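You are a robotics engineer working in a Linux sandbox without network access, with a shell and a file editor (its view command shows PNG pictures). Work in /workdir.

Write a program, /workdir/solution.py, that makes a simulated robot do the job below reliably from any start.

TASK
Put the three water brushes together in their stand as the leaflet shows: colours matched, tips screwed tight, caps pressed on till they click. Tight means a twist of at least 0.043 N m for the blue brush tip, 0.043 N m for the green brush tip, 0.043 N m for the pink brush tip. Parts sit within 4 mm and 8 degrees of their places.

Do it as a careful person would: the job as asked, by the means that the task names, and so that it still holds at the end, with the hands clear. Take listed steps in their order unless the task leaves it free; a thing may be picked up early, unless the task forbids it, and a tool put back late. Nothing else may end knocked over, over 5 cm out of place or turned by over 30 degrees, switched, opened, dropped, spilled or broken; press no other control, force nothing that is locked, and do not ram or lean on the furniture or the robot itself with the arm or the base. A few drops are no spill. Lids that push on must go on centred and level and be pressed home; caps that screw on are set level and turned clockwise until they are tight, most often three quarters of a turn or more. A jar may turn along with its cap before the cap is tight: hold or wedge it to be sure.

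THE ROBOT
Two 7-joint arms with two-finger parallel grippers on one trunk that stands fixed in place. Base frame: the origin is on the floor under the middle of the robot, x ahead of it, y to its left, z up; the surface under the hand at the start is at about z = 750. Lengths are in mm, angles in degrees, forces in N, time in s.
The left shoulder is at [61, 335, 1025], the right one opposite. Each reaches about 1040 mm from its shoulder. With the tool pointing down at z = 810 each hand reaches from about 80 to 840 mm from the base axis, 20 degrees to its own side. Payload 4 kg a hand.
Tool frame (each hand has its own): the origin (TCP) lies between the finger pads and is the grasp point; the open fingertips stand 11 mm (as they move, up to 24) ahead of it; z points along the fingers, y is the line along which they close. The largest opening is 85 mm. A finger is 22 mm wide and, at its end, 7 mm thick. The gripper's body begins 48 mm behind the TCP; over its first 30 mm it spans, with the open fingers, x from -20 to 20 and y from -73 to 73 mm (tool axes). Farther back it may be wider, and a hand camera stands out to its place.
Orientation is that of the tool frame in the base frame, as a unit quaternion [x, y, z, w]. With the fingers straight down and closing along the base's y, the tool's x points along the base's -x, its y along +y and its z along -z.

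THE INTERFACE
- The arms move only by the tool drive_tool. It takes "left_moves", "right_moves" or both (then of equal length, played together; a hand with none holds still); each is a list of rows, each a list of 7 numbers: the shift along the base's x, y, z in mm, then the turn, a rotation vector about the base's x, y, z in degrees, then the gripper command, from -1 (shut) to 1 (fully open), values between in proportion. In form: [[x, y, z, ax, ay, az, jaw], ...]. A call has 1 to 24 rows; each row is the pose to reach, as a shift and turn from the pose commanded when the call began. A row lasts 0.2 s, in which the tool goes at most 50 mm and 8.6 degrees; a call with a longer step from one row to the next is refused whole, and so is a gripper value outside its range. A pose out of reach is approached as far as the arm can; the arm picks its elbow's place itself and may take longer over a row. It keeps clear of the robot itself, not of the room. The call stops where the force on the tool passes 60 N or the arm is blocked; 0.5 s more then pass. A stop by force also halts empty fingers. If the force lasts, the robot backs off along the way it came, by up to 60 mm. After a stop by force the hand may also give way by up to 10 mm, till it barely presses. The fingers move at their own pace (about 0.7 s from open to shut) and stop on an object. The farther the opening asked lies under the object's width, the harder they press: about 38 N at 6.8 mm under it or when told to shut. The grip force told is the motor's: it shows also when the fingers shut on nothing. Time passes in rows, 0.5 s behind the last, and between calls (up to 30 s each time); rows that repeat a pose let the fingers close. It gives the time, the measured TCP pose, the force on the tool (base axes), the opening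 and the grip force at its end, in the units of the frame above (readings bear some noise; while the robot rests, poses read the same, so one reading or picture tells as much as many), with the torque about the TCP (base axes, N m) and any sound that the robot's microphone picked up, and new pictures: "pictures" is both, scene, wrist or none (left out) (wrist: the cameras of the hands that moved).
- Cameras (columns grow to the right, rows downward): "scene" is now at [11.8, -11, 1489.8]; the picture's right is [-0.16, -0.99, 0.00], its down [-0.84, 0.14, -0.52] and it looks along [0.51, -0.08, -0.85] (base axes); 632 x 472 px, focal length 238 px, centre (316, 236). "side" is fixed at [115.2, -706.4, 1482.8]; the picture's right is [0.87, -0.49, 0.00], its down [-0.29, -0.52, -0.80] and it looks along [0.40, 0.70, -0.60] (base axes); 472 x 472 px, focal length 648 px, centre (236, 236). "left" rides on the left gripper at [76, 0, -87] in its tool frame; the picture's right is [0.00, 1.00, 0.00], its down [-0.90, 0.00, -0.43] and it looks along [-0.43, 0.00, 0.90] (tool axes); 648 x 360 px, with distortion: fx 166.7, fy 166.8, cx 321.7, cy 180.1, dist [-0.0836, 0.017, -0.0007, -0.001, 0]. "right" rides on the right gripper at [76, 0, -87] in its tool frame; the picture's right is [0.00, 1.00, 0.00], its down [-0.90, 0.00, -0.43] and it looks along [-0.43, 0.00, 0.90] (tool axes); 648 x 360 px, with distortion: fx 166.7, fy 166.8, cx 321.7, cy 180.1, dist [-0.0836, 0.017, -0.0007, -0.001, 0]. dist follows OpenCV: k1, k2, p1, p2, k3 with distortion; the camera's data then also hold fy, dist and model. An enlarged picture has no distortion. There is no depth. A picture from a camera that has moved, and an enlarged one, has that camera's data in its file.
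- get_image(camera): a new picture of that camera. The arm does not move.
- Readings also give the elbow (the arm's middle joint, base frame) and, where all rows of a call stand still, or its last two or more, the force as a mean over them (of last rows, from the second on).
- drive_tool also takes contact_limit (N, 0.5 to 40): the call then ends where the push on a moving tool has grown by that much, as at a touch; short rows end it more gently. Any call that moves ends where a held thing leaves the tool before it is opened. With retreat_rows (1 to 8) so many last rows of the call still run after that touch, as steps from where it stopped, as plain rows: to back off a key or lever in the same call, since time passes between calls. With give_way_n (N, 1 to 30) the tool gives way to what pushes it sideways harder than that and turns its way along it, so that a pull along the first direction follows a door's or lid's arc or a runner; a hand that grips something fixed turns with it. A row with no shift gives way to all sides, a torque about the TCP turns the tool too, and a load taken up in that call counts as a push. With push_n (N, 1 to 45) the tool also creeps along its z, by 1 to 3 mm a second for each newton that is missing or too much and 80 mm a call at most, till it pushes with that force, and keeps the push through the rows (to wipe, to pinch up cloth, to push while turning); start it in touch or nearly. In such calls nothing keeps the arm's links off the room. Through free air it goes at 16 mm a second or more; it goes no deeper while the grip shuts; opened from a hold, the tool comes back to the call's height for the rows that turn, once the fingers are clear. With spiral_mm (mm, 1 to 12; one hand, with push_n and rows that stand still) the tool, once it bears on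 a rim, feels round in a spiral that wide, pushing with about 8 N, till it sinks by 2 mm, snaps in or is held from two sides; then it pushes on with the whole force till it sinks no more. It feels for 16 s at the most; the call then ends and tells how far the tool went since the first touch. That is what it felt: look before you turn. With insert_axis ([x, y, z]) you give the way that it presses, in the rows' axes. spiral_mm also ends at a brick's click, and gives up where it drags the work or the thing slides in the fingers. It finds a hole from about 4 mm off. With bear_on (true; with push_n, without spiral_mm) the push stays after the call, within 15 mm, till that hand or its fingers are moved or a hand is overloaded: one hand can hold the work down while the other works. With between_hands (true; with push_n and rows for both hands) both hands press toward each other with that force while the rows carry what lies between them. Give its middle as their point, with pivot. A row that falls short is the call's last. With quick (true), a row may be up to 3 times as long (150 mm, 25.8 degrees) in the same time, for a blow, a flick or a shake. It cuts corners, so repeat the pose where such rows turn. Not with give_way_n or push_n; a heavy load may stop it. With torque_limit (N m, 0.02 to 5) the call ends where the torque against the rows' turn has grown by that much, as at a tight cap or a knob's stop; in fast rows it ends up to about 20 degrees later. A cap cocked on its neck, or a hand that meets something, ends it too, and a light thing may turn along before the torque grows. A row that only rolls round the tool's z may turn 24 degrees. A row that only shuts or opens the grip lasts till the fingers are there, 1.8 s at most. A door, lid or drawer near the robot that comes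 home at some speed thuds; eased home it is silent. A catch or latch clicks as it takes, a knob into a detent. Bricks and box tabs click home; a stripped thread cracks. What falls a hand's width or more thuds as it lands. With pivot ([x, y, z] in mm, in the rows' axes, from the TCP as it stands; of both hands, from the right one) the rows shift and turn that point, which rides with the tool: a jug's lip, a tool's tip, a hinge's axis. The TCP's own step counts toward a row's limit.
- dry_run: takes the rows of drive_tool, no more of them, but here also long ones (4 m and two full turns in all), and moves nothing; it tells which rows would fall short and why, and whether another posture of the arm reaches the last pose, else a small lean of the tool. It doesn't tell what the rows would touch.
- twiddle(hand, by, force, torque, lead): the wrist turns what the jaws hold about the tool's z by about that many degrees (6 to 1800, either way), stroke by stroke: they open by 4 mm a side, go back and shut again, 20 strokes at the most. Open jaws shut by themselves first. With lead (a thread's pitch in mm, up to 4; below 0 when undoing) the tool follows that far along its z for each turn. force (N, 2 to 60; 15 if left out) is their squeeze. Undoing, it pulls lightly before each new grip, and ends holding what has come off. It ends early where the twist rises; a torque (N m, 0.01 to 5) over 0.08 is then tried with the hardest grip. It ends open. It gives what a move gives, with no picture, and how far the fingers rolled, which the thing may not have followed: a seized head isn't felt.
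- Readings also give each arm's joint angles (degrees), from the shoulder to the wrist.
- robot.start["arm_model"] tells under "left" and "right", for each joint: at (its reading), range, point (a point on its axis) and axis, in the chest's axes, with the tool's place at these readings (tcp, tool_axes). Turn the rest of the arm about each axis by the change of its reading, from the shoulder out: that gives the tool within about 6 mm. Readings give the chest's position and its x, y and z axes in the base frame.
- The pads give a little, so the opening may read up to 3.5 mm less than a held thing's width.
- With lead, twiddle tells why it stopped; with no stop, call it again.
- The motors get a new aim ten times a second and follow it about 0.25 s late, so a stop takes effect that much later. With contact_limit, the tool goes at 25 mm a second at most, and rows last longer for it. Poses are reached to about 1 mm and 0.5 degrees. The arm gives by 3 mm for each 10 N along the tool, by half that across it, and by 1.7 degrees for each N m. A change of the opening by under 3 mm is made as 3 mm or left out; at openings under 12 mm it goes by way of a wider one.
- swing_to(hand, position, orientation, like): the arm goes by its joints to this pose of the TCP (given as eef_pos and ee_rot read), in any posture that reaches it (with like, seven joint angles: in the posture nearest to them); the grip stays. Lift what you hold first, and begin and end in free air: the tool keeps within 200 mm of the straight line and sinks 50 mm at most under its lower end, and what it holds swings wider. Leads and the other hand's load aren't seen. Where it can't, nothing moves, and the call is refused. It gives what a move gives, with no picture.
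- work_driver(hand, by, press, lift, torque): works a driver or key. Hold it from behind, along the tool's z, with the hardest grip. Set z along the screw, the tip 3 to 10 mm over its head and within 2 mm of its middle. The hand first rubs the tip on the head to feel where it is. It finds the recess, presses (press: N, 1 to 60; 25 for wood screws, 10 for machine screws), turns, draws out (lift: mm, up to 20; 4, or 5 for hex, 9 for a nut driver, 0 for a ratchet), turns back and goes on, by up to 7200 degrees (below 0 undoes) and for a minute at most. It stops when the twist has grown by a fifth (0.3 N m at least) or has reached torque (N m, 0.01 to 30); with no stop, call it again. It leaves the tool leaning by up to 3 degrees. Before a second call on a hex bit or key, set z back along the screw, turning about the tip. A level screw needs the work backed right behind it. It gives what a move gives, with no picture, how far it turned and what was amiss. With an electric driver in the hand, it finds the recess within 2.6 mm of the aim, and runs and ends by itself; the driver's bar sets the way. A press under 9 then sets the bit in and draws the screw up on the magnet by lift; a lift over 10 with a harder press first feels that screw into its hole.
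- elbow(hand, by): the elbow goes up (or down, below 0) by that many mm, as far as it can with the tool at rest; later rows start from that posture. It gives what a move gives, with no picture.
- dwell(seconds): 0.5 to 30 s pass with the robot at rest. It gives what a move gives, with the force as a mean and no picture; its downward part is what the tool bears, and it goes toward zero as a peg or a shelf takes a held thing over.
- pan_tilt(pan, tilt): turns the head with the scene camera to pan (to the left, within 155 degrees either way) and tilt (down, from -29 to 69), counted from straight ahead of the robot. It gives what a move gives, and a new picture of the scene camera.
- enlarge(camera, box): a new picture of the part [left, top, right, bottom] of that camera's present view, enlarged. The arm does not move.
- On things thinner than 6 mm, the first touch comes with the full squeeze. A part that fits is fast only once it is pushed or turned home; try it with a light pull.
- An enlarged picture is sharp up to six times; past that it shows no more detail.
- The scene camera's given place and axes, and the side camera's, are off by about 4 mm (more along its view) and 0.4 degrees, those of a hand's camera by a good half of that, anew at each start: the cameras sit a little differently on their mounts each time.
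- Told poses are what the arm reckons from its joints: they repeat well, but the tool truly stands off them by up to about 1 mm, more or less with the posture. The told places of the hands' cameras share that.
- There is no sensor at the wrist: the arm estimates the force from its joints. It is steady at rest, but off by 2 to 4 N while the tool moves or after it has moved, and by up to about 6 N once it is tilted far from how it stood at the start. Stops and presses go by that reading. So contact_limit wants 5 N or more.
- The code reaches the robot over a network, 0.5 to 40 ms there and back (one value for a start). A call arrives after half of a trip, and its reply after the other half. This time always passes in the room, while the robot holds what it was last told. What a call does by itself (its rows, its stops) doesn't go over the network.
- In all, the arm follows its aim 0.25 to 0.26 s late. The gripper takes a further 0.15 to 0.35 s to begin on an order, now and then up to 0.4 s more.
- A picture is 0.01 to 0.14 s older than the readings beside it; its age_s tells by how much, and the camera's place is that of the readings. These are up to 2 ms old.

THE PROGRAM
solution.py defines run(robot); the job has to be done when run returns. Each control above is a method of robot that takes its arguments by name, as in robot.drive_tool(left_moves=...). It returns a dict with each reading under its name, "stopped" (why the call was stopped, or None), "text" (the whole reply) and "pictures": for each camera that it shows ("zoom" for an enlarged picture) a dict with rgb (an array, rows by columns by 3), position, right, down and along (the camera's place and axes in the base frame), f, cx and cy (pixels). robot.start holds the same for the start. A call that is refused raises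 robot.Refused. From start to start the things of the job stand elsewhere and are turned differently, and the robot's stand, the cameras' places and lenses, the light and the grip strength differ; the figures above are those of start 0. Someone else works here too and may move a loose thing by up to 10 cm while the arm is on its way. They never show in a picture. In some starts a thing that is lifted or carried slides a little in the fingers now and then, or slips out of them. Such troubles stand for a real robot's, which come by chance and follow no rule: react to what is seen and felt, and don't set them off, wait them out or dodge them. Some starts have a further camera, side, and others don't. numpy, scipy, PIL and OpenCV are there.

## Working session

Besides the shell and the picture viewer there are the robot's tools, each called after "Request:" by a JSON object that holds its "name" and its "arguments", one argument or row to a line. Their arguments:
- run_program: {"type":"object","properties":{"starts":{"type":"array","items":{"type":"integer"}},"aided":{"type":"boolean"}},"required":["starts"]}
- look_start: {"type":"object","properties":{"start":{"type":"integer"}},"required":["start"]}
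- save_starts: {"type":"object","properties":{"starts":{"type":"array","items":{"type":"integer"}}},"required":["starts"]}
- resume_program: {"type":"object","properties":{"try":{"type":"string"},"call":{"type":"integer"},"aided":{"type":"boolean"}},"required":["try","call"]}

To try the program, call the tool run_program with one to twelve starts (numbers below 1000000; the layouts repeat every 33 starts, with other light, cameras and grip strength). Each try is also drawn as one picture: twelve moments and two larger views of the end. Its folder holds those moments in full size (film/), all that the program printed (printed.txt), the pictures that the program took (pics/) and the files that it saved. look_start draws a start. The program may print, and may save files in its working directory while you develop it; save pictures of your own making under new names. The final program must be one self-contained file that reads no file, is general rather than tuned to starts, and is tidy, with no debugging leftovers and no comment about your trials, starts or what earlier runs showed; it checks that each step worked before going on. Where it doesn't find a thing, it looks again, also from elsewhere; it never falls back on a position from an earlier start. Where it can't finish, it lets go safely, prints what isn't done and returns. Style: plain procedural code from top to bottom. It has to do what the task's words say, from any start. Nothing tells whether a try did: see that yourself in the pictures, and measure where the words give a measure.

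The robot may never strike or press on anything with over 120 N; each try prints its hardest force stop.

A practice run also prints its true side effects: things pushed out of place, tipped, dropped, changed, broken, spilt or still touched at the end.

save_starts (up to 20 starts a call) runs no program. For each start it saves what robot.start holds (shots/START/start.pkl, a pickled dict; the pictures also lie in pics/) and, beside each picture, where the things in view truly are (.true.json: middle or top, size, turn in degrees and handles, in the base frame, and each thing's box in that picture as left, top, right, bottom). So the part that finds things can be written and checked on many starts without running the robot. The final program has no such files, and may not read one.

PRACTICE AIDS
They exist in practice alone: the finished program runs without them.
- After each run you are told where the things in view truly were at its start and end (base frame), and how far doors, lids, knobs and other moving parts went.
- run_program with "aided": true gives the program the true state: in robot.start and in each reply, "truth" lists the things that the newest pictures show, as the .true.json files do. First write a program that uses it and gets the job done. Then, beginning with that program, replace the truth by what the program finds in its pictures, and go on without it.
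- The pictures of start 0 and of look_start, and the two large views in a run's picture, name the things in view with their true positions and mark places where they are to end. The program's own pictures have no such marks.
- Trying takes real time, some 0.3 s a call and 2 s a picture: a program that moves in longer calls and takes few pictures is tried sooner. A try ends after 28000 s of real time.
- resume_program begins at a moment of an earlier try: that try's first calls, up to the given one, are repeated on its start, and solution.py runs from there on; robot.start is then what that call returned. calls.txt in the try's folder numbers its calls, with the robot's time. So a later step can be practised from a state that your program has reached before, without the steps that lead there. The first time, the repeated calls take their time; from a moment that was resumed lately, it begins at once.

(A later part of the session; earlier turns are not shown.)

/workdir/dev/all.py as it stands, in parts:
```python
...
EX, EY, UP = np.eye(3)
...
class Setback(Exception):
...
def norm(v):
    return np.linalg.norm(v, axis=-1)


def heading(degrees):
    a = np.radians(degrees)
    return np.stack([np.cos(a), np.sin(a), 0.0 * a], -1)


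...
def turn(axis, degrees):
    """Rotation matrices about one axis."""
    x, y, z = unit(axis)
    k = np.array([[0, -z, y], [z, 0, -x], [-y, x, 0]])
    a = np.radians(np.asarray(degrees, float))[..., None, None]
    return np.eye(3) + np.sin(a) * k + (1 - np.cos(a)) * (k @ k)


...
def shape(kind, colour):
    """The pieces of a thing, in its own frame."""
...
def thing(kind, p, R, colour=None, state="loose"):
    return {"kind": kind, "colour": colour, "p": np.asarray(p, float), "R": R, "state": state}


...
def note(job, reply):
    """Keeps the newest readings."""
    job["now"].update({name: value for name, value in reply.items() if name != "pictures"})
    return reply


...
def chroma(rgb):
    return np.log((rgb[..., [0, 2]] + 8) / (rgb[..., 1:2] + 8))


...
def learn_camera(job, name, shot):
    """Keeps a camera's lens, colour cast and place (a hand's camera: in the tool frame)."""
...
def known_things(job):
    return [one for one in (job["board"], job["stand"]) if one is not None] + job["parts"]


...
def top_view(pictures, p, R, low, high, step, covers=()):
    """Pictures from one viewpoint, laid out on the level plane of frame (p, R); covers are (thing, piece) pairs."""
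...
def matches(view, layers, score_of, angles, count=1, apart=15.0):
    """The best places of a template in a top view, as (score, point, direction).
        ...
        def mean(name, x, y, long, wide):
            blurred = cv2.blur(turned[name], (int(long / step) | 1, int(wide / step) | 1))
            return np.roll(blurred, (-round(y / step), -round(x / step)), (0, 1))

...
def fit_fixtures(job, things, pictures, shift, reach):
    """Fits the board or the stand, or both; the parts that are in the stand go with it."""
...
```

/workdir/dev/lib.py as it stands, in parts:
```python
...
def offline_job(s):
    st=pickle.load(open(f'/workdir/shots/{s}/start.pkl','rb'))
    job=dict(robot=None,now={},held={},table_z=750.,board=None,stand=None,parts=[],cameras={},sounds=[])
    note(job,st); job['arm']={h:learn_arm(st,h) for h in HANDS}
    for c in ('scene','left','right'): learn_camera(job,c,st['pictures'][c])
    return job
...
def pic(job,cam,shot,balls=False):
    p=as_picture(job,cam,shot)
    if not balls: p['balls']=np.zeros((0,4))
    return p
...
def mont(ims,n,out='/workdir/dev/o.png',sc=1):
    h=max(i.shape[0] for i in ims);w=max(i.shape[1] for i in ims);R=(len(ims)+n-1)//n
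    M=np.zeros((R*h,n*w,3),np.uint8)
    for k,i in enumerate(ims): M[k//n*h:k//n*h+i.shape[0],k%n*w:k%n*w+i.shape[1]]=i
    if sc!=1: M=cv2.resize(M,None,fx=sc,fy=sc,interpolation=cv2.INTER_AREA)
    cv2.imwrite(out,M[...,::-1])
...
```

View /workdir/dev/o.png

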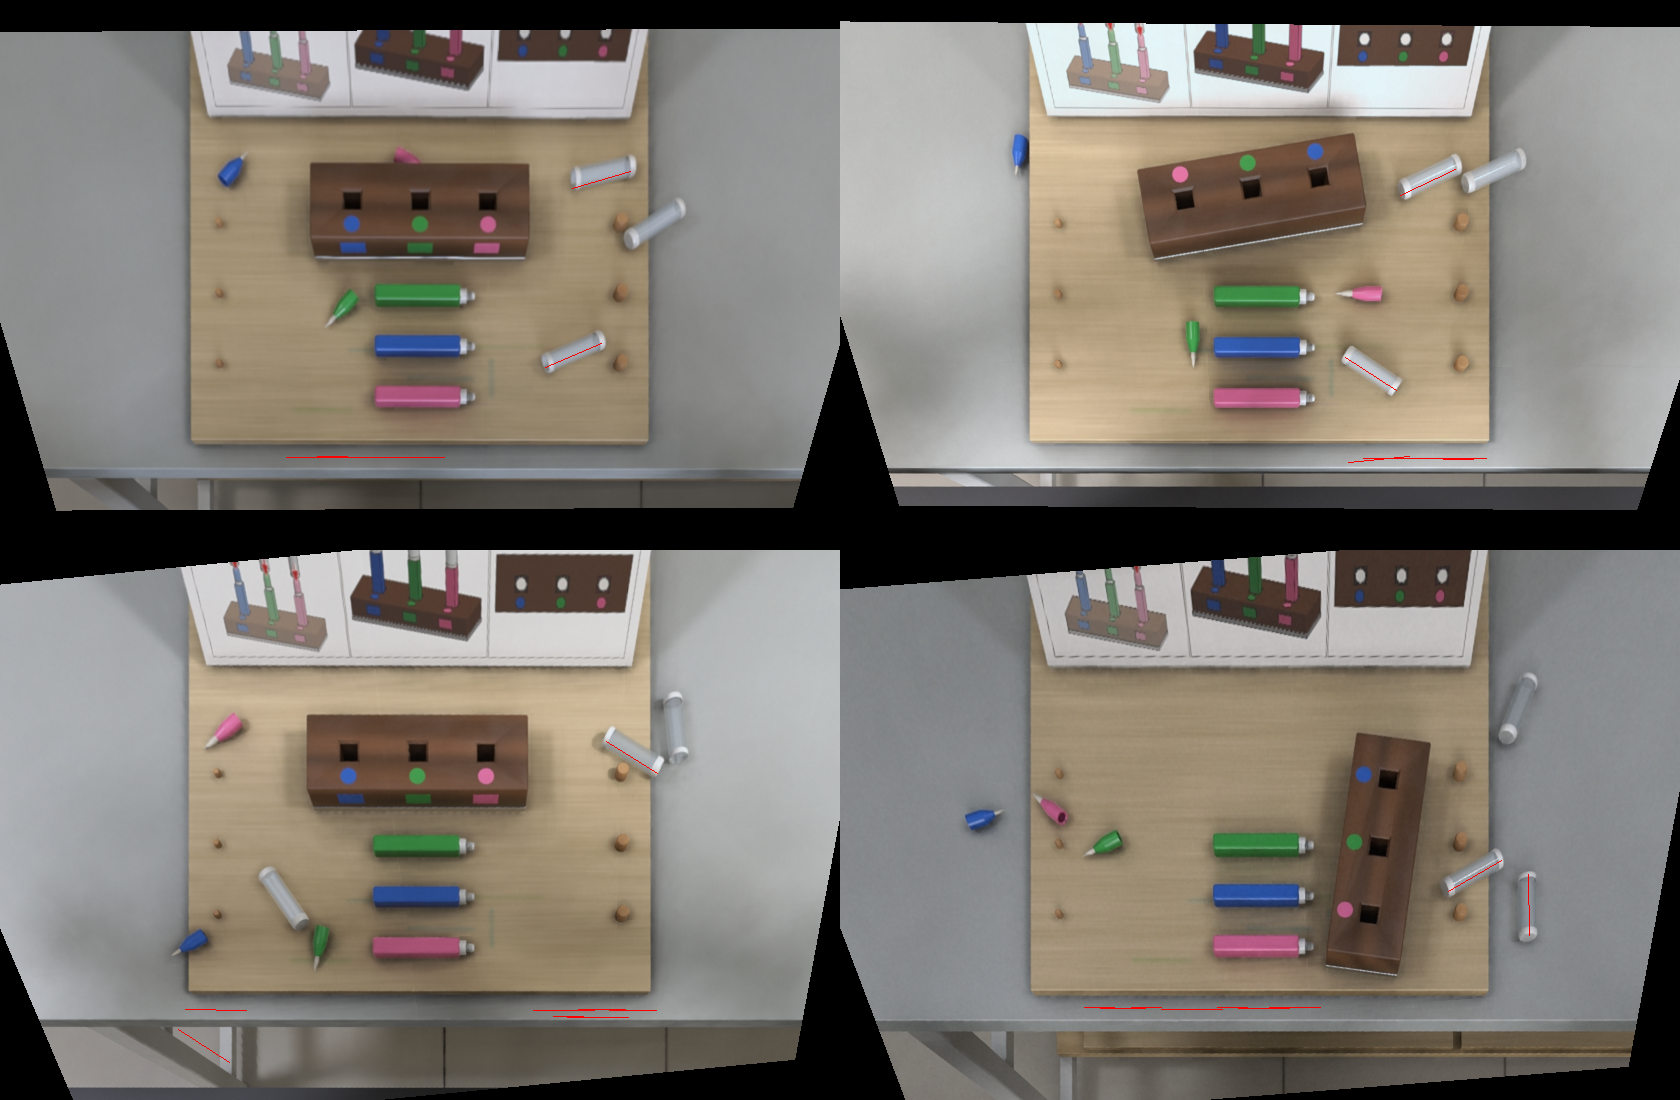

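```bash
cd /workdir && cat > dev/t7.py <<'EOF'
exec(open('/workdir/dev/lib.py').read())
if not os.path.exists('/tmp/views.pkl'):
  V=[]
  for s in (0,2,3,5,8,10,11,13,15,17,18,19):
    job=offline_job(s); d=pickle.load(open(f'runs/006_start{s}/survey.pkl','rb'))
    learn_camera(job,'scene',d['wide'])
    tb=np.array(d['board']['centre'])-260*heading(d['board']['yaw']+90)
    for cam in ('scene','right'):
        if cam not in d: continue
        b=thing('board',tb,turn(UP,d['board']['yaw']+90)); job['board']=b
        if cam!='scene': note(job,d[cam+'_pose'])
        tiles=[pic(job,cam,x,cam!='scene') for x in d[cam]]
        for x in tiles: x['doubt']=0.01
        fit_fixtures(job,[b],tiles,[10,10,.01],12)
        S=[t for t in d['truth'] if 'stand' in t['name']][0]; off=b['p']-tb
        job['stand']=thing('stand',np.array(S['centre'])+off+18*UP,turn(UP,S['yaw']+90))
        covers=[(one,solid) for one in known_things(job) for solid in shape(one["kind"], one["colour"]) if solid["paint"] != "wood" and (one["kind"] != "board" or solid["paint"] is None)]
        v=top_view(tiles,b['p']+2*UP,b['R'],(-110,-420),(440,420),1.5,covers)
        caps=[]
        for t in d['truth']:
            if 'cap' in t['name']:
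                c=np.array(t['centre'])+off; r=c-v['eye']; c=c+r*(764-c[2])/r[2]
                k=np.unravel_index(norm(v['points']-c).argmin(),v['shown'].shape)
                if v['shown'][k]: caps.append(c)
        V.append((s,cam,v,caps))
  pickle.dump(V,open('/tmp/views.pkl','wb'))
V=pickle.load(open('/tmp/views.pkl','rb'))
def tA(mean):
    ends=[]
    for x in (-28,28):
        end=mean('light',x,0,7,11)
        flank=(mean('light',x,-17,9,5)+mean('light',x,17,9,5))/2
        ends.append(np.minimum(end-mean('light',.55*x,0,10,13),.15)+np.minimum(end-flank,.2)+np.minimum(end-mean('light',1.5*x,0,5,13),.15))
    return 2*np.minimum(*ends)+2*(mean('grey',0,0,54,9)-1)
def tB(mean):
    ends=[]
    for x in (-28,28):
        end=mean('light',x,0,7,11)
        a=[mean('light',.55*x,0,10,13),mean('light',x,-17,9,5),mean('light',x,17,9,5),mean('light',1.5*x,0,5,13)]
        c=[np.minimum(end-k,.2) for k in a]
        ends.append(sum(c)+np.minimum(c[0],np.minimum(c[1],c[2])))
    tube=np.minimum(mean('light',0,0,42,9)-np.maximum(mean('light',0,-13,46,4),mean('light',0,13,46,4)),.08)
    return np.minimum(*ends)+.3*sum(ends)+2*tube+2*(mean('grey',0,0,54,9)-1)
for T in [globals()[a] for a in sys.argv[1:]]:
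  for s,cam,view,caps in V:
    red, blue = np.moveaxis(chroma(view["rgb"]), -1, 0)
    layers = {"light": np.log((view["rgb"][..., 2] + 10) / 300) * view["rgb"].any(-1),"grey": np.clip(2 - np.hypot(red, blue) / 0.12, 0, 1) * view["shown"]}
    m=matches(view,layers,T,np.arange(0,180,7.5),8,18)
    good=[round(float(max([sc for sc,p,_ in m if norm((p-c)[:2])<12],default=-1)),2) for c in caps]
    bad=[round(float(sc),2) for sc,p,_ in m if all(norm((p-c)[:2])>12 for c in caps)][:2]
    print(s,cam[0],good,bad,end=' | ' if cam=='scene' else '\n')
  print()
EOF
python3 dev/t7.py tA tB
```

```text
0 s [0.76, 0.81, 0.83] [0.74, 0.73] | 0 r [0.82, 0.82, 0.99] [1.0, 1.0]
2 s [-1.0, 0.95, -1.0] [0.9, 0.89] | 2 r [-1.0, -1.0, -1.0] [1.0, 1.0]
3 s [0.84, -1.0, 0.88] [0.95, 0.93] | 3 r [-1.0, -1.0, -1.0] [1.0, 1.0]
5 s [-1.0, 0.79, -1.0] [0.94, 0.89] | 5 r [-1.0, -1.0, -1.0] [1.0, 1.0]
8 s [-1.0, 0.95, -1.0] [1.0, 1.0] | 8 r [0.87, 0.87, -1.0] [0.83, 0.82]
10 s [0.97, 0.83, -1.0] [1.0, 0.95] | 10 r [0.96, 0.9, 0.72] [0.91, 0.89]
11 s [1.0, 0.69, 0.76] [0.69, 0.68] | 13 s [-1.0, -1.0, -1.0] [0.91, 0.83] | 13 r [-1.0, -1.0, -1.0] [1.0, 1.0]
15 s [-1.0, 0.97, 0.83] [1.0, 0.96] | 15 r [-1.0, 0.88, -1.0] [1.0, 1.0]
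17 s [-1.0, 1.0, 0.96] [1.0, 1.0] | 17 r [1.0, 0.98] [0.81, 0.75]
18 s [0.93, -1.0, 0.99] [0.86, 0.85] | 18 r [0.99, 0.84, 0.99] [0.99, 0.91]
19 s [1.0, 0.94, 0.99] [0.88, 0.71] | 19 r [0.84, 1.0, 0.99] [0.98, 0.92]

0 s [1.23, 1.32, 1.35] [1.21, 1.19] | 0 r [1.34, 1.35, 1.59] [1.45, 1.39]
2 s [1.08, 1.56, 1.16] [1.18, 1.1] | 2 r [1.7, 1.64, -1.0] [1.66, 1.57]
3 s [1.37, -1.0, 1.44] [1.16, 1.14] | 3 r [1.58, -1.0, -1.0] [1.63, 1.61]
5 s [-1.0, 1.24, -1.0] [1.34, 1.17] | 5 r [-1.0, 1.55, -1.0] [1.53, 1.53]
8 s [-1.0, 1.57, 1.44] [1.52, 1.25] | 8 r [1.43, 1.43, 1.02] [1.32, 1.31]
10 s [1.5, 1.35, -1.0] [1.33, 1.31] | 10 r [1.25, 1.45, 1.17] [1.15, 1.12]
11 s [1.66, 1.14, 1.28] [0.97, 0.93] | 13 s [1.13, 1.09, 1.22] [1.24, 1.14] | 13 r [1.55, -1.0, 1.52] [1.49, 1.47]
15 s [-1.0, 1.49, 1.3] [1.48, 1.38] | 15 r [-1.0, 1.38, 1.29] [1.32, 1.31]
17 s [1.12, 1.73, 1.15] [1.27, 1.19] | 17 r [1.75, 1.06] [1.32, 1.21]
18 s [1.5, -1.0, 1.63] [1.02, 1.01] | 18 r [1.6, 1.37, 1.64] [1.38, 1.29]
19 s [1.6, 1.53, 1.63] [1.01, 0.92] | 19 r [1.26, 1.75, 1.38] [1.62, 1.47]
```

```bash
cd /workdir && cat >> dev/t7.py <<'EOF'
ims=[]
for s,cam,view,caps in V:
    if (s,cam) not in [(5,'scene'),(5,'right'),(8,'scene'),(3,'right'),(15,'scene'),(2,'right')]: continue
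    red, blue = np.moveaxis(chroma(view["rgb"]), -1, 0)
    layers = {"light": np.log((view["rgb"][..., 2] + 10) / 300) * view["rgb"].any(-1),"grey": np.clip(2 - np.hypot(red, blue) / 0.12, 0, 1) * view["shown"]}
    im=cv2.resize(np.clip(view['rgb']*(.6+.4*view['shown'][...,None]),0,255).astype('u1'),None,fx=1.5,fy=1.5)
    for sc,p,dv in matches(view,layers,T,np.arange(0,180,7.5),8,18):
        a,e=[((p+k*30*dv-view['points'][0,0])@view['R'])[:2] for k in (-1,1)]
        cv2.line(im,tuple(a.astype(int)),tuple(e.astype(int)),(255,0,0),1)
    ims.append(np.ascontiguousarray(im.transpose(1,0,2)[::-1,::-1]))
mont(ims,2)
EOF
python3 dev/t7.py tB >/dev/null
```

```text
(no output)
```

View /workdir/dev/o.png

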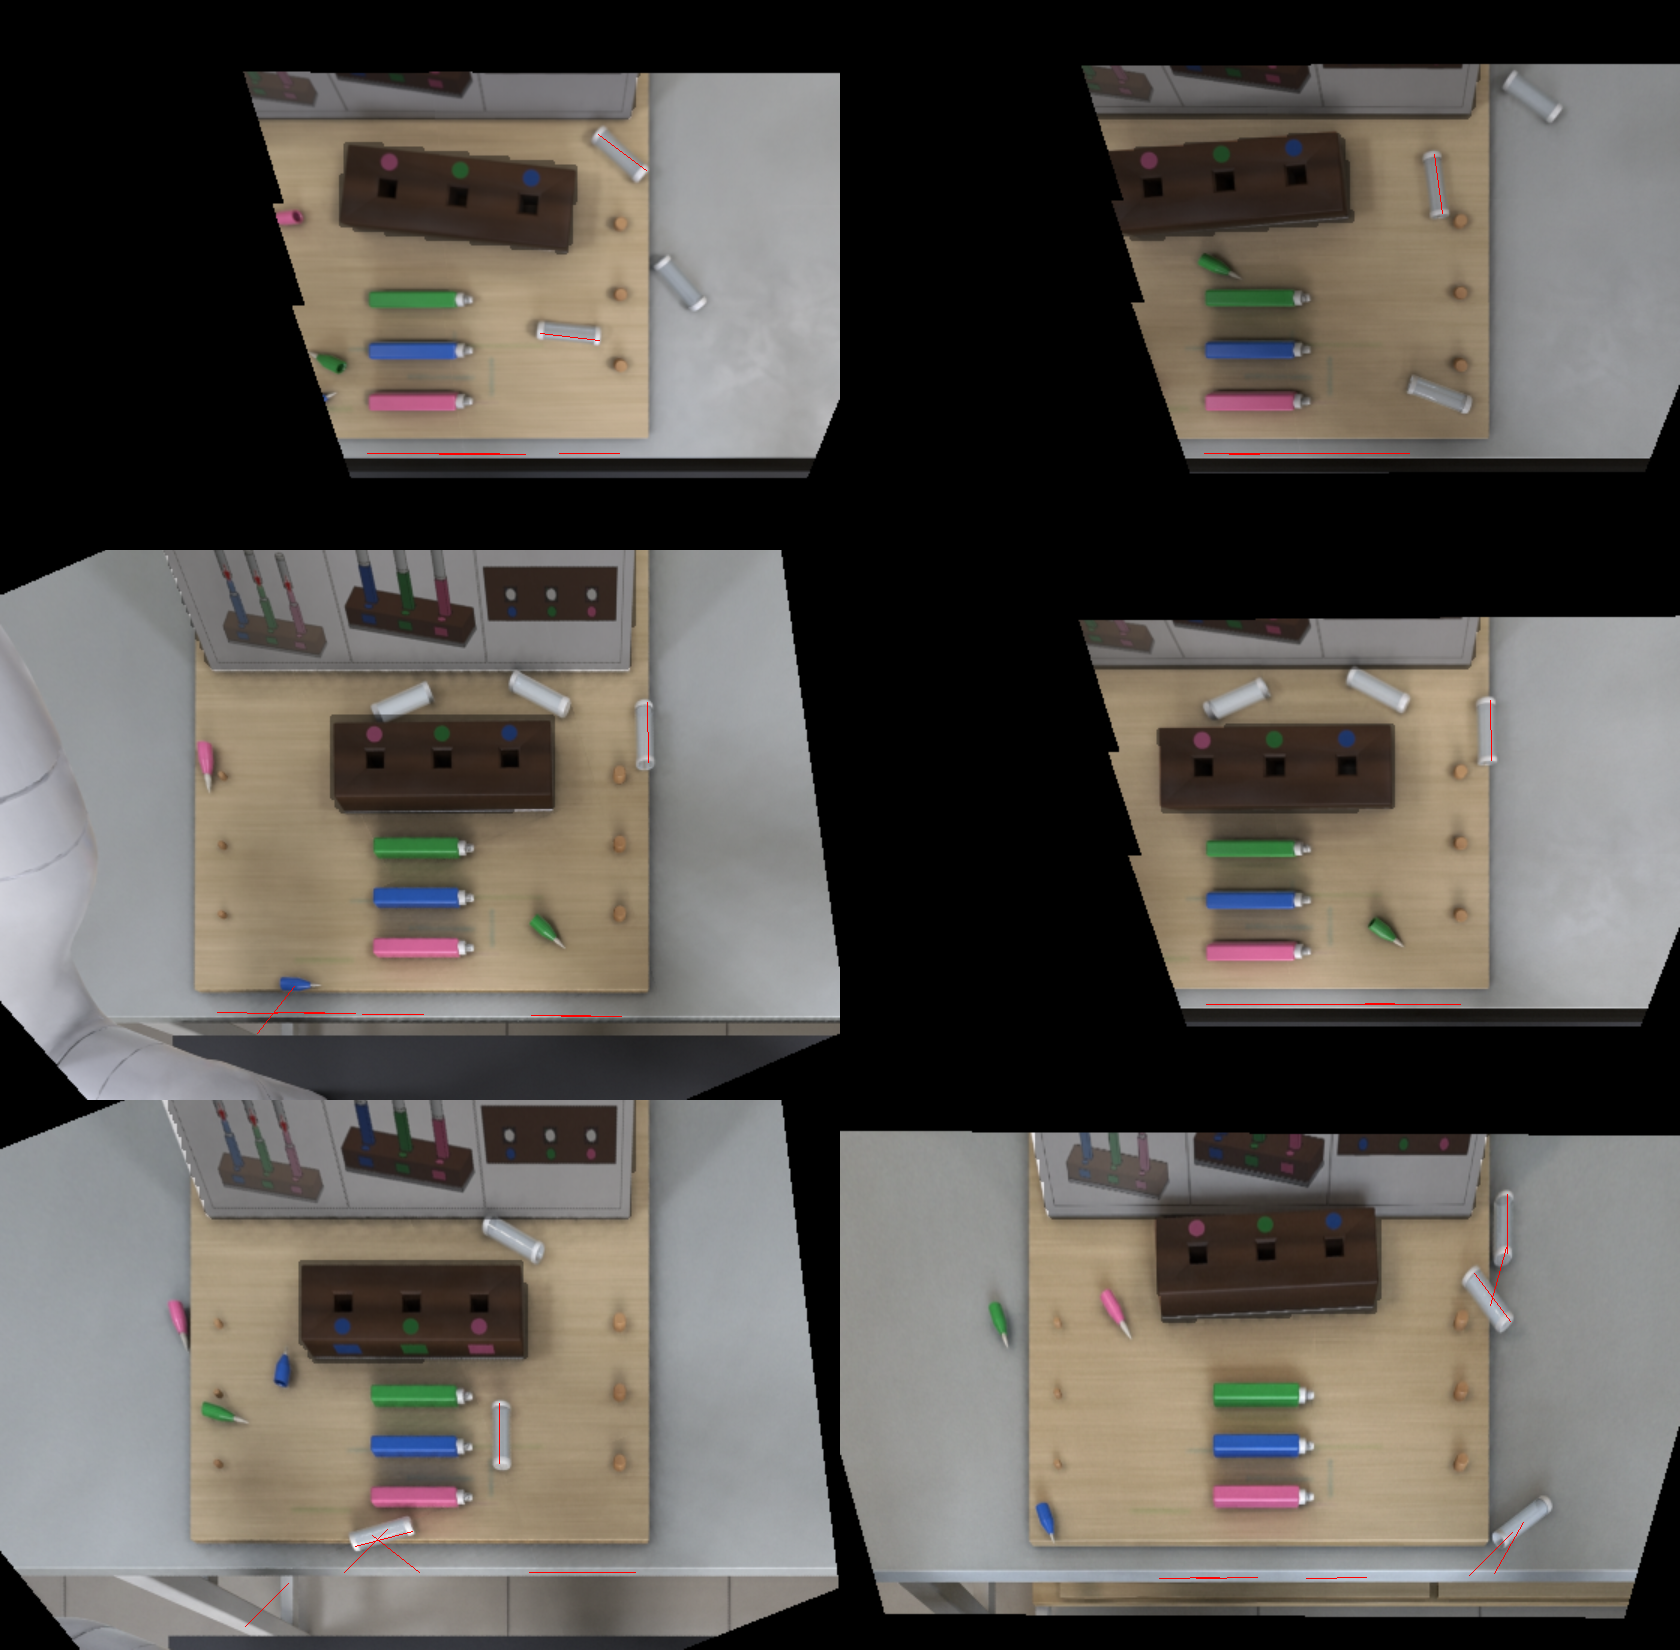

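```bash
cd /workdir && ls -la dev dev/src && wc dev/src/* && cat dev/build.sh
```

```text
dev:
total 11968
drwxr-xr-x 3 agent agent    4096 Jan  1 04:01 .
drwxr-xr-x 8 agent agent    4096 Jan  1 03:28 ..
-rw-r--r-- 1 agent agent   47822 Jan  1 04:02 all.py
-rwxr-xr-x 1 agent agent     175 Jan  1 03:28 build.sh
-rw-r--r-- 1 agent agent    1987 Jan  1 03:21 exp0.py
-rw-r--r-- 1 agent agent    2843 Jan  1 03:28 exp1.py
-rw-r--r-- 1 agent agent    1464 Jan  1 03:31 exp2.py
-rw-r--r-- 1 agent agent     661 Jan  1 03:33 exp3.py
-rw-r--r-- 1 agent agent     425 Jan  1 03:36 exp4.py
-rw-r--r-- 1 agent agent     472 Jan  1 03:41 exp5.py
-rw-r--r-- 1 agent agent    1653 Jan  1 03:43 exp6.py
-rw-r--r-- 1 agent agent     364 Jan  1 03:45 exp7.py
-rw-r--r-- 1 agent agent     821 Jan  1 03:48 exp8.py
-rw-r--r-- 1 agent agent     473 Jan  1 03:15 f.py
-rw-r--r-- 1 agent agent    1005 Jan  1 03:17 h.py
-rw-r--r-- 1 agent agent     923 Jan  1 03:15 k.py
-rw-r--r-- 1 agent agent    3230 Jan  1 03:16 kin0.py
-rw-r--r-- 1 agent agent    2070 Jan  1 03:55 lib.py
-rw-r--r-- 1 agent agent    2026 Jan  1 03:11 lib0.py
-rw-r--r-- 1 agent agent     585 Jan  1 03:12 m.py
-rw-r--r-- 1 agent agent 4212607 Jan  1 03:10 m_side_a.png
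-rw-r--r-- 1 agent agent 2802803 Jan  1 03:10 m_side_b.png
-rw-r--r-- 1 agent agent     897 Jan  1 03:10 mont.py
-rw-r--r-- 1 agent agent 1844161 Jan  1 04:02 o.png
-rw-r--r-- 1 agent agent 3219007 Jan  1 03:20 o2.png
drwxr-xr-x 2 agent agent    4096 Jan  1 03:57 src
-rw-r--r-- 1 agent agent     718 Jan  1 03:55 t1.py
-rw-r--r-- 1 agent agent     788 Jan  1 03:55 t2.py
-rw-r--r-- 1 agent agent    1355 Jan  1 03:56 t3.py
-rw-r--r-- 1 agent agent    1018 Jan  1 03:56 t4.py
-rw-r--r-- 1 agent agent    1653 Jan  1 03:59 t5.py
-rw-r--r-- 1 agent agent     884 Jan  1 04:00 t6.py
-rw-r--r-- 1 agent agent    3733 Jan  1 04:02 t7.py
-rw-r--r-- 1 agent agent    1016 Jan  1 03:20 tv.py

dev/src:
total 68
drwxr-xr-x 2 agent agent  4096 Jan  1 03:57 .
drwxr-xr-x 3 agent agent  4096 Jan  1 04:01 ..
-rw-r--r-- 1 agent agent  2999 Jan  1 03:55 10_head.py
-rw-r--r-- 1 agent agent  5828 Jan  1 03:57 15_things.py
-rw-r--r-- 1 agent agent  8348 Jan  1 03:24 20_arms.py
-rw-r--r-- 1 agent agent  7511 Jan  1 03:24 30_move.py
-rw-r--r-- 1 agent agent 14497 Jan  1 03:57 40_see.py
-rw-r--r-- 1 agent agent  8639 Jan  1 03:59 50_find.py
  105   413  2999 dev/src/10_head.py
  128   813  5828 dev/src/15_things.py
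  169  1220  8348 dev/src/20_arms.py
  156   934  7511 dev/src/30_move.py
  285  1834 14497 dev/src/40_see.py
  167  1132  8639 dev/src/50_find.py
 1010  6346 47822 total
#!/bin/bash
# build.sh [extra files]: concatenates dev/src/*.py (+ extra) into solution.py
cd /workdir; cat dev/src/*.py "$@" > solution.py; python3 -m py_compile solution.py
```

```bash
cd /workdir && cat dev/src/10_head.py dev/src/15_things.py
```

```text
"""Puts three water brushes together in their stand: barrels, then tips, then caps.

Lengths are in mm, angles in degrees, places in the base frame unless a name says otherwise.
A part's own frame has its origin in its lower end and its z toward its upper end.
"""
import functools

import cv2
import numpy as np
from scipy.spatial import ConvexHull
from scipy.spatial.transform import Rotation

HANDS = ("left", "right")
OTHER = {"left": "right", "right": "left"}
SIDE = {"left": 1, "right": -1}
COLOURS = ("blue", "green", "pink")
EX, EY, UP = np.eye(3)

# The gripper.
FULL_OPENING = 85.2
FINGER_END = 24.4
HAND_CAMERA = np.array([76.0, 0.0, -87.0])


class Setback(Exception):
    """A step did not work; the message says what was seen or felt."""


# ---------------------------------------------------------------- geometry

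def unit(v):
    v = np.asarray(v, float)
    return v / np.linalg.norm(v, axis=-1, keepdims=True)


def norm(v):
    return np.linalg.norm(v, axis=-1)


def heading(degrees):
    a = np.radians(degrees)
    return np.stack([np.cos(a), np.sin(a), 0.0 * a], -1)


def bearing(v):
    return np.degrees(np.arctan2(v[..., 1], v[..., 0]))


def angle_between(a, b):
    return np.degrees(np.arccos(np.clip(np.sum(unit(a) * unit(b), -1), -1, 1)))


def turn(axis, degrees):
    """Rotation matrices about one axis."""
    x, y, z = unit(axis)
    k = np.array([[0, -z, y], [z, 0, -x], [-y, x, 0]])
    a = np.radians(np.asarray(degrees, float))[..., None, None]
    return np.eye(3) + np.sin(a) * k + (1 - np.cos(a)) * (k @ k)


def rotvec(R):
    return Rotation.from_matrix(R).as_rotvec(degrees=True)


def from_rotvec(v):
    return Rotation.from_rotvec(v, degrees=True).as_matrix()


def frame(z, x):
    """Axes with the given z, and x as near to the given one as can be."""
    z = unit(z)
    x = unit(x - z * np.sum(x * z, -1, keepdims=True))
    return np.stack([x, np.cross(z, x), z], -1)


def upright(axis):
    """The least rotation that makes this axis point up."""
    k = np.cross(axis, UP)
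    return turn(k, angle_between(axis, UP)) if norm(k) > 1e-9 else np.eye(3)


def box(p, R, half):
    return {"p": np.asarray(p, float), "R": R, "half": np.asarray(half, float)}


def rod(p, R, radius, low, high):
    """A cylinder round the z of frame (p, R), from height low to height high."""
    return box(p + R[:, 2] * (low + high) / 2, R, [radius, (high - low) / 2])


def distance(points, solid):
    """Signed distance of points from a box or a rod."""
    d = np.abs((points - solid["p"]) @ solid["R"])
    if len(solid["half"]) == 2:
        d = np.stack([np.hypot(d[..., 0], d[..., 1]), d[..., 2]], -1)
    d = d - solid["half"]
    return norm(np.maximum(d, 0)) + np.minimum(d.max(-1), 0)


def clearance(centres, radii, solids):
    """Least gap between each set of balls and the solids."""
    gap = np.full(centres.shape[:-2], 999.0)
    for solid in solids:
        gap = np.minimum(gap, (distance(centres, solid) - radii).min(-1))
    return gap


# ---------------------------------------------------------------- the things of the set
# The board's frame lies in the middle of its front edge, with x toward the leaflet.
# The stand's frame lies in its middle socket's mouth, with x away from the dots and y toward blue.

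BOARD_WIDTH, BOARD_DEPTH, BOARD_THICKNESS = 460.0, 520.0, 12.0
PEGS = [(x, y, radius) for x in (75.0, 145.0, 215.0) for y, radius in ((200.0, 3.5), (-200.0, 6.5))]
PEG_HEIGHT = 12.0
LEAFLET_FOOT, LEAFLET_WIDTH, LEAFLET_LENGTH, LEAFLET_LEAN = 320.0, 420.0, 324.0, 35.0
STAND_HALF = np.array([36.0, 105.0, 18.0])
SOCKETS = {"blue": 65 * EY, "green": 0 * EY, "pink": -65 * EY}
DOT_OFFSET, SOCKET_DEPTH = -23 * EX, 30.0
LENGTHS = {"barrel": 99.0, "cap": 61.0, "blue": 39.0, "green": 43.0, "pink": 46.0}
WIDTHS = {"barrel": 16.0, "tip": 13.0, "cap": 18.8}


def length(part):
    return LENGTHS[part["colour"] if part["kind"] == "tip" else part["kind"]]


def middle(part):
    return part["p"] + part["R"][:, 2] * length(part) / 2


def piece(points, paint):
    """A convex piece of a thing; the paint says how its outline is told from what lies behind."""
    hull = ConvexHull(points)
    centre = points.mean(0)
    return {"points": points[hull.vertices], "planes": np.unique(hull.equations.round(5), axis=0), "paint": paint,
            "centre": centre, "reach": norm(points - centre).max()}


def lathe(profile, paint, at=(0, 0, 0)):
    """A round piece from (height, radius) pairs."""
    ring = heading(np.arange(0, 360, 12))
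    return piece(np.concatenate([radius * ring + height * UP for height, radius in profile]) + at, paint)


def corners(low, high):
    return np.array([[x, y, z] for x in (low[0], high[0]) for y in (low[1], high[1]) for z in (low[2], high[2])], float)


def block(low, high, paint, rounding=0.0):
    ball = unit([[x, y, z] for x in range(-2, 3) for y in range(-2, 3) for z in range(-2, 3) if 2 in np.abs([x, y, z])])
    inner = corners(np.add(low, rounding), np.subtract(high, rounding))
    return piece((inner[:, None] + rounding * ball).reshape(-1, 3), paint)


@functools.cache
def shape(kind, colour):
    """The pieces of a thing, in its own frame."""
    if kind == "barrel":
        return [block([-8, -8, 0], [8, 8, 84], colour, 2.5), lathe([(84, 7.0), (90.2, 7.0), (90.8, 6.3)], "white"),
                lathe([(90.8, 3.7), (96.5, 3.7), (99, 3.1)], "white")]
    if kind == "tip":
        end = LENGTHS[colour]
        return [lathe([(0, 6.5), (14, 6.5), (27, 3.0)], colour), lathe([(27, 2.0), (31, 2.2), (end, 0.2)], "white")]
    if kind == "cap":
        return [lathe([(0, 9.4), (5, 9.4)], "white"), lathe([(5, 9.0), (55, 9.0)], "clear"),
                lathe([(55, 9.0), (58.5, 9.0), (61, 7.0)], "white")]
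    if kind == "stand":
        dots = [lathe([(0, 8), (0.1, 8)], name, SOCKETS[name] + DOT_OFFSET) for name in COLOURS]
        return dots + [block(STAND_HALF * [-1, -1, -2], STAND_HALF * [1, 1, 0], "brown")]
    if kind == "board":
        sheet = corners([0, -LEAFLET_WIDTH / 2, 0], [4, LEAFLET_WIDTH / 2, LEAFLET_LENGTH]) @ turn(EY, LEAFLET_LEAN).T
        pegs = [lathe([(0, radius), (PEG_HEIGHT, radius)], "brown", (x, y, 0)) for x, y, radius in PEGS]
        return [block([0, -BOARD_WIDTH / 2, -BOARD_THICKNESS], [BOARD_DEPTH, BOARD_WIDTH / 2, 0], "wood"),
                piece(sheet + LEAFLET_FOOT * EX, None)] + pegs
    y, end = FULL_OPENING / 2, finger_end(FULL_OPENING)
    arc = np.radians(np.arange(0, 91, 15))
    rim = np.c_[6 + 5 * np.cos(arc), 0 * arc, end - 5 + 5 * np.sin(arc)]
    pad = np.concatenate([rim, rim * [-1, 1, 1], [[11, 0, end - 37.5], [-11, 0, end - 37.5]]])
    pad = np.concatenate([pad + y * EY, pad + (y + 1.5) * EY])
    return [piece(pad, "dark"), piece(pad * [1, -1, 1], "dark")]


def thing(kind, p, R, colour=None, state="loose"):
    return {"kind": kind, "colour": colour, "p": np.asarray(p, float), "R": R, "state": state}


def name_of(part):
    return " ".join(word for word in (part["colour"], part["kind"]) if word)


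def part_solids(part):
    p, R = part["p"], part["R"]
    if part["kind"] == "barrel":
        return [box(p + 42 * R[:, 2], R, [8, 8, 42]), rod(p, R, 6.5, 84, 91), rod(p, R, 4, 91, 99)]
    if part["kind"] == "tip":
        return [rod(p, R, 6.5, 0, 20), rod(p, R, 4.5, 20, 28), rod(p, R, 2.3, 28, length(part))]
    return [rod(p, R, 9.3, 0, length(part))]


def leaflet_solid(job):
    """The leaflet and the easel behind it."""
    board = job["board"]
    R = board["R"] @ turn(EY, LEAFLET_LEAN)
    half = np.array([75, LEAFLET_WIDTH / 2 + 3, LEAFLET_LENGTH / 2 + 3])
    return box(board["p"] + LEAFLET_FOOT * board["R"][:, 0] + R @ [half[0] - 4, 0, half[2]], R, half)


def floor_solids(job):
    """The table and the board, on which things lie."""
    solids = [box([0, 0, job["table_z"] - 500], np.eye(3), [3000, 3000, 500])]
    board = job["board"]
    if board is not None:
        half = np.array([BOARD_DEPTH, BOARD_WIDTH, BOARD_THICKNESS]) / 2
        solids.append(box(board["p"] + board["R"] @ (half * [1, 0, -1]), board["R"], half))
    return solids


def standing_solids(job, without=None):
    """All that stands or lies on the table and the board, but for what is held and the part named."""
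    board, stand, solids = job["board"], job["stand"], []
    if board is not None:
        solids += [rod(board["p"] + board["R"] @ [x, y, 0], board["R"], radius, 0, PEG_HEIGHT) for x, y, radius in PEGS]
        solids.append(leaflet_solid(job))
    if stand is not None:
        solids.append(box(stand["p"] - STAND_HALF[2] * UP, stand["R"], STAND_HALF))
    for part in job["parts"]:
        if part is not without and part["state"] != "held":
            solids += part_solids(part)
    return solids


def room_solids(job, without=None):
    return floor_solids(job) + standing_solids(job, without)
```

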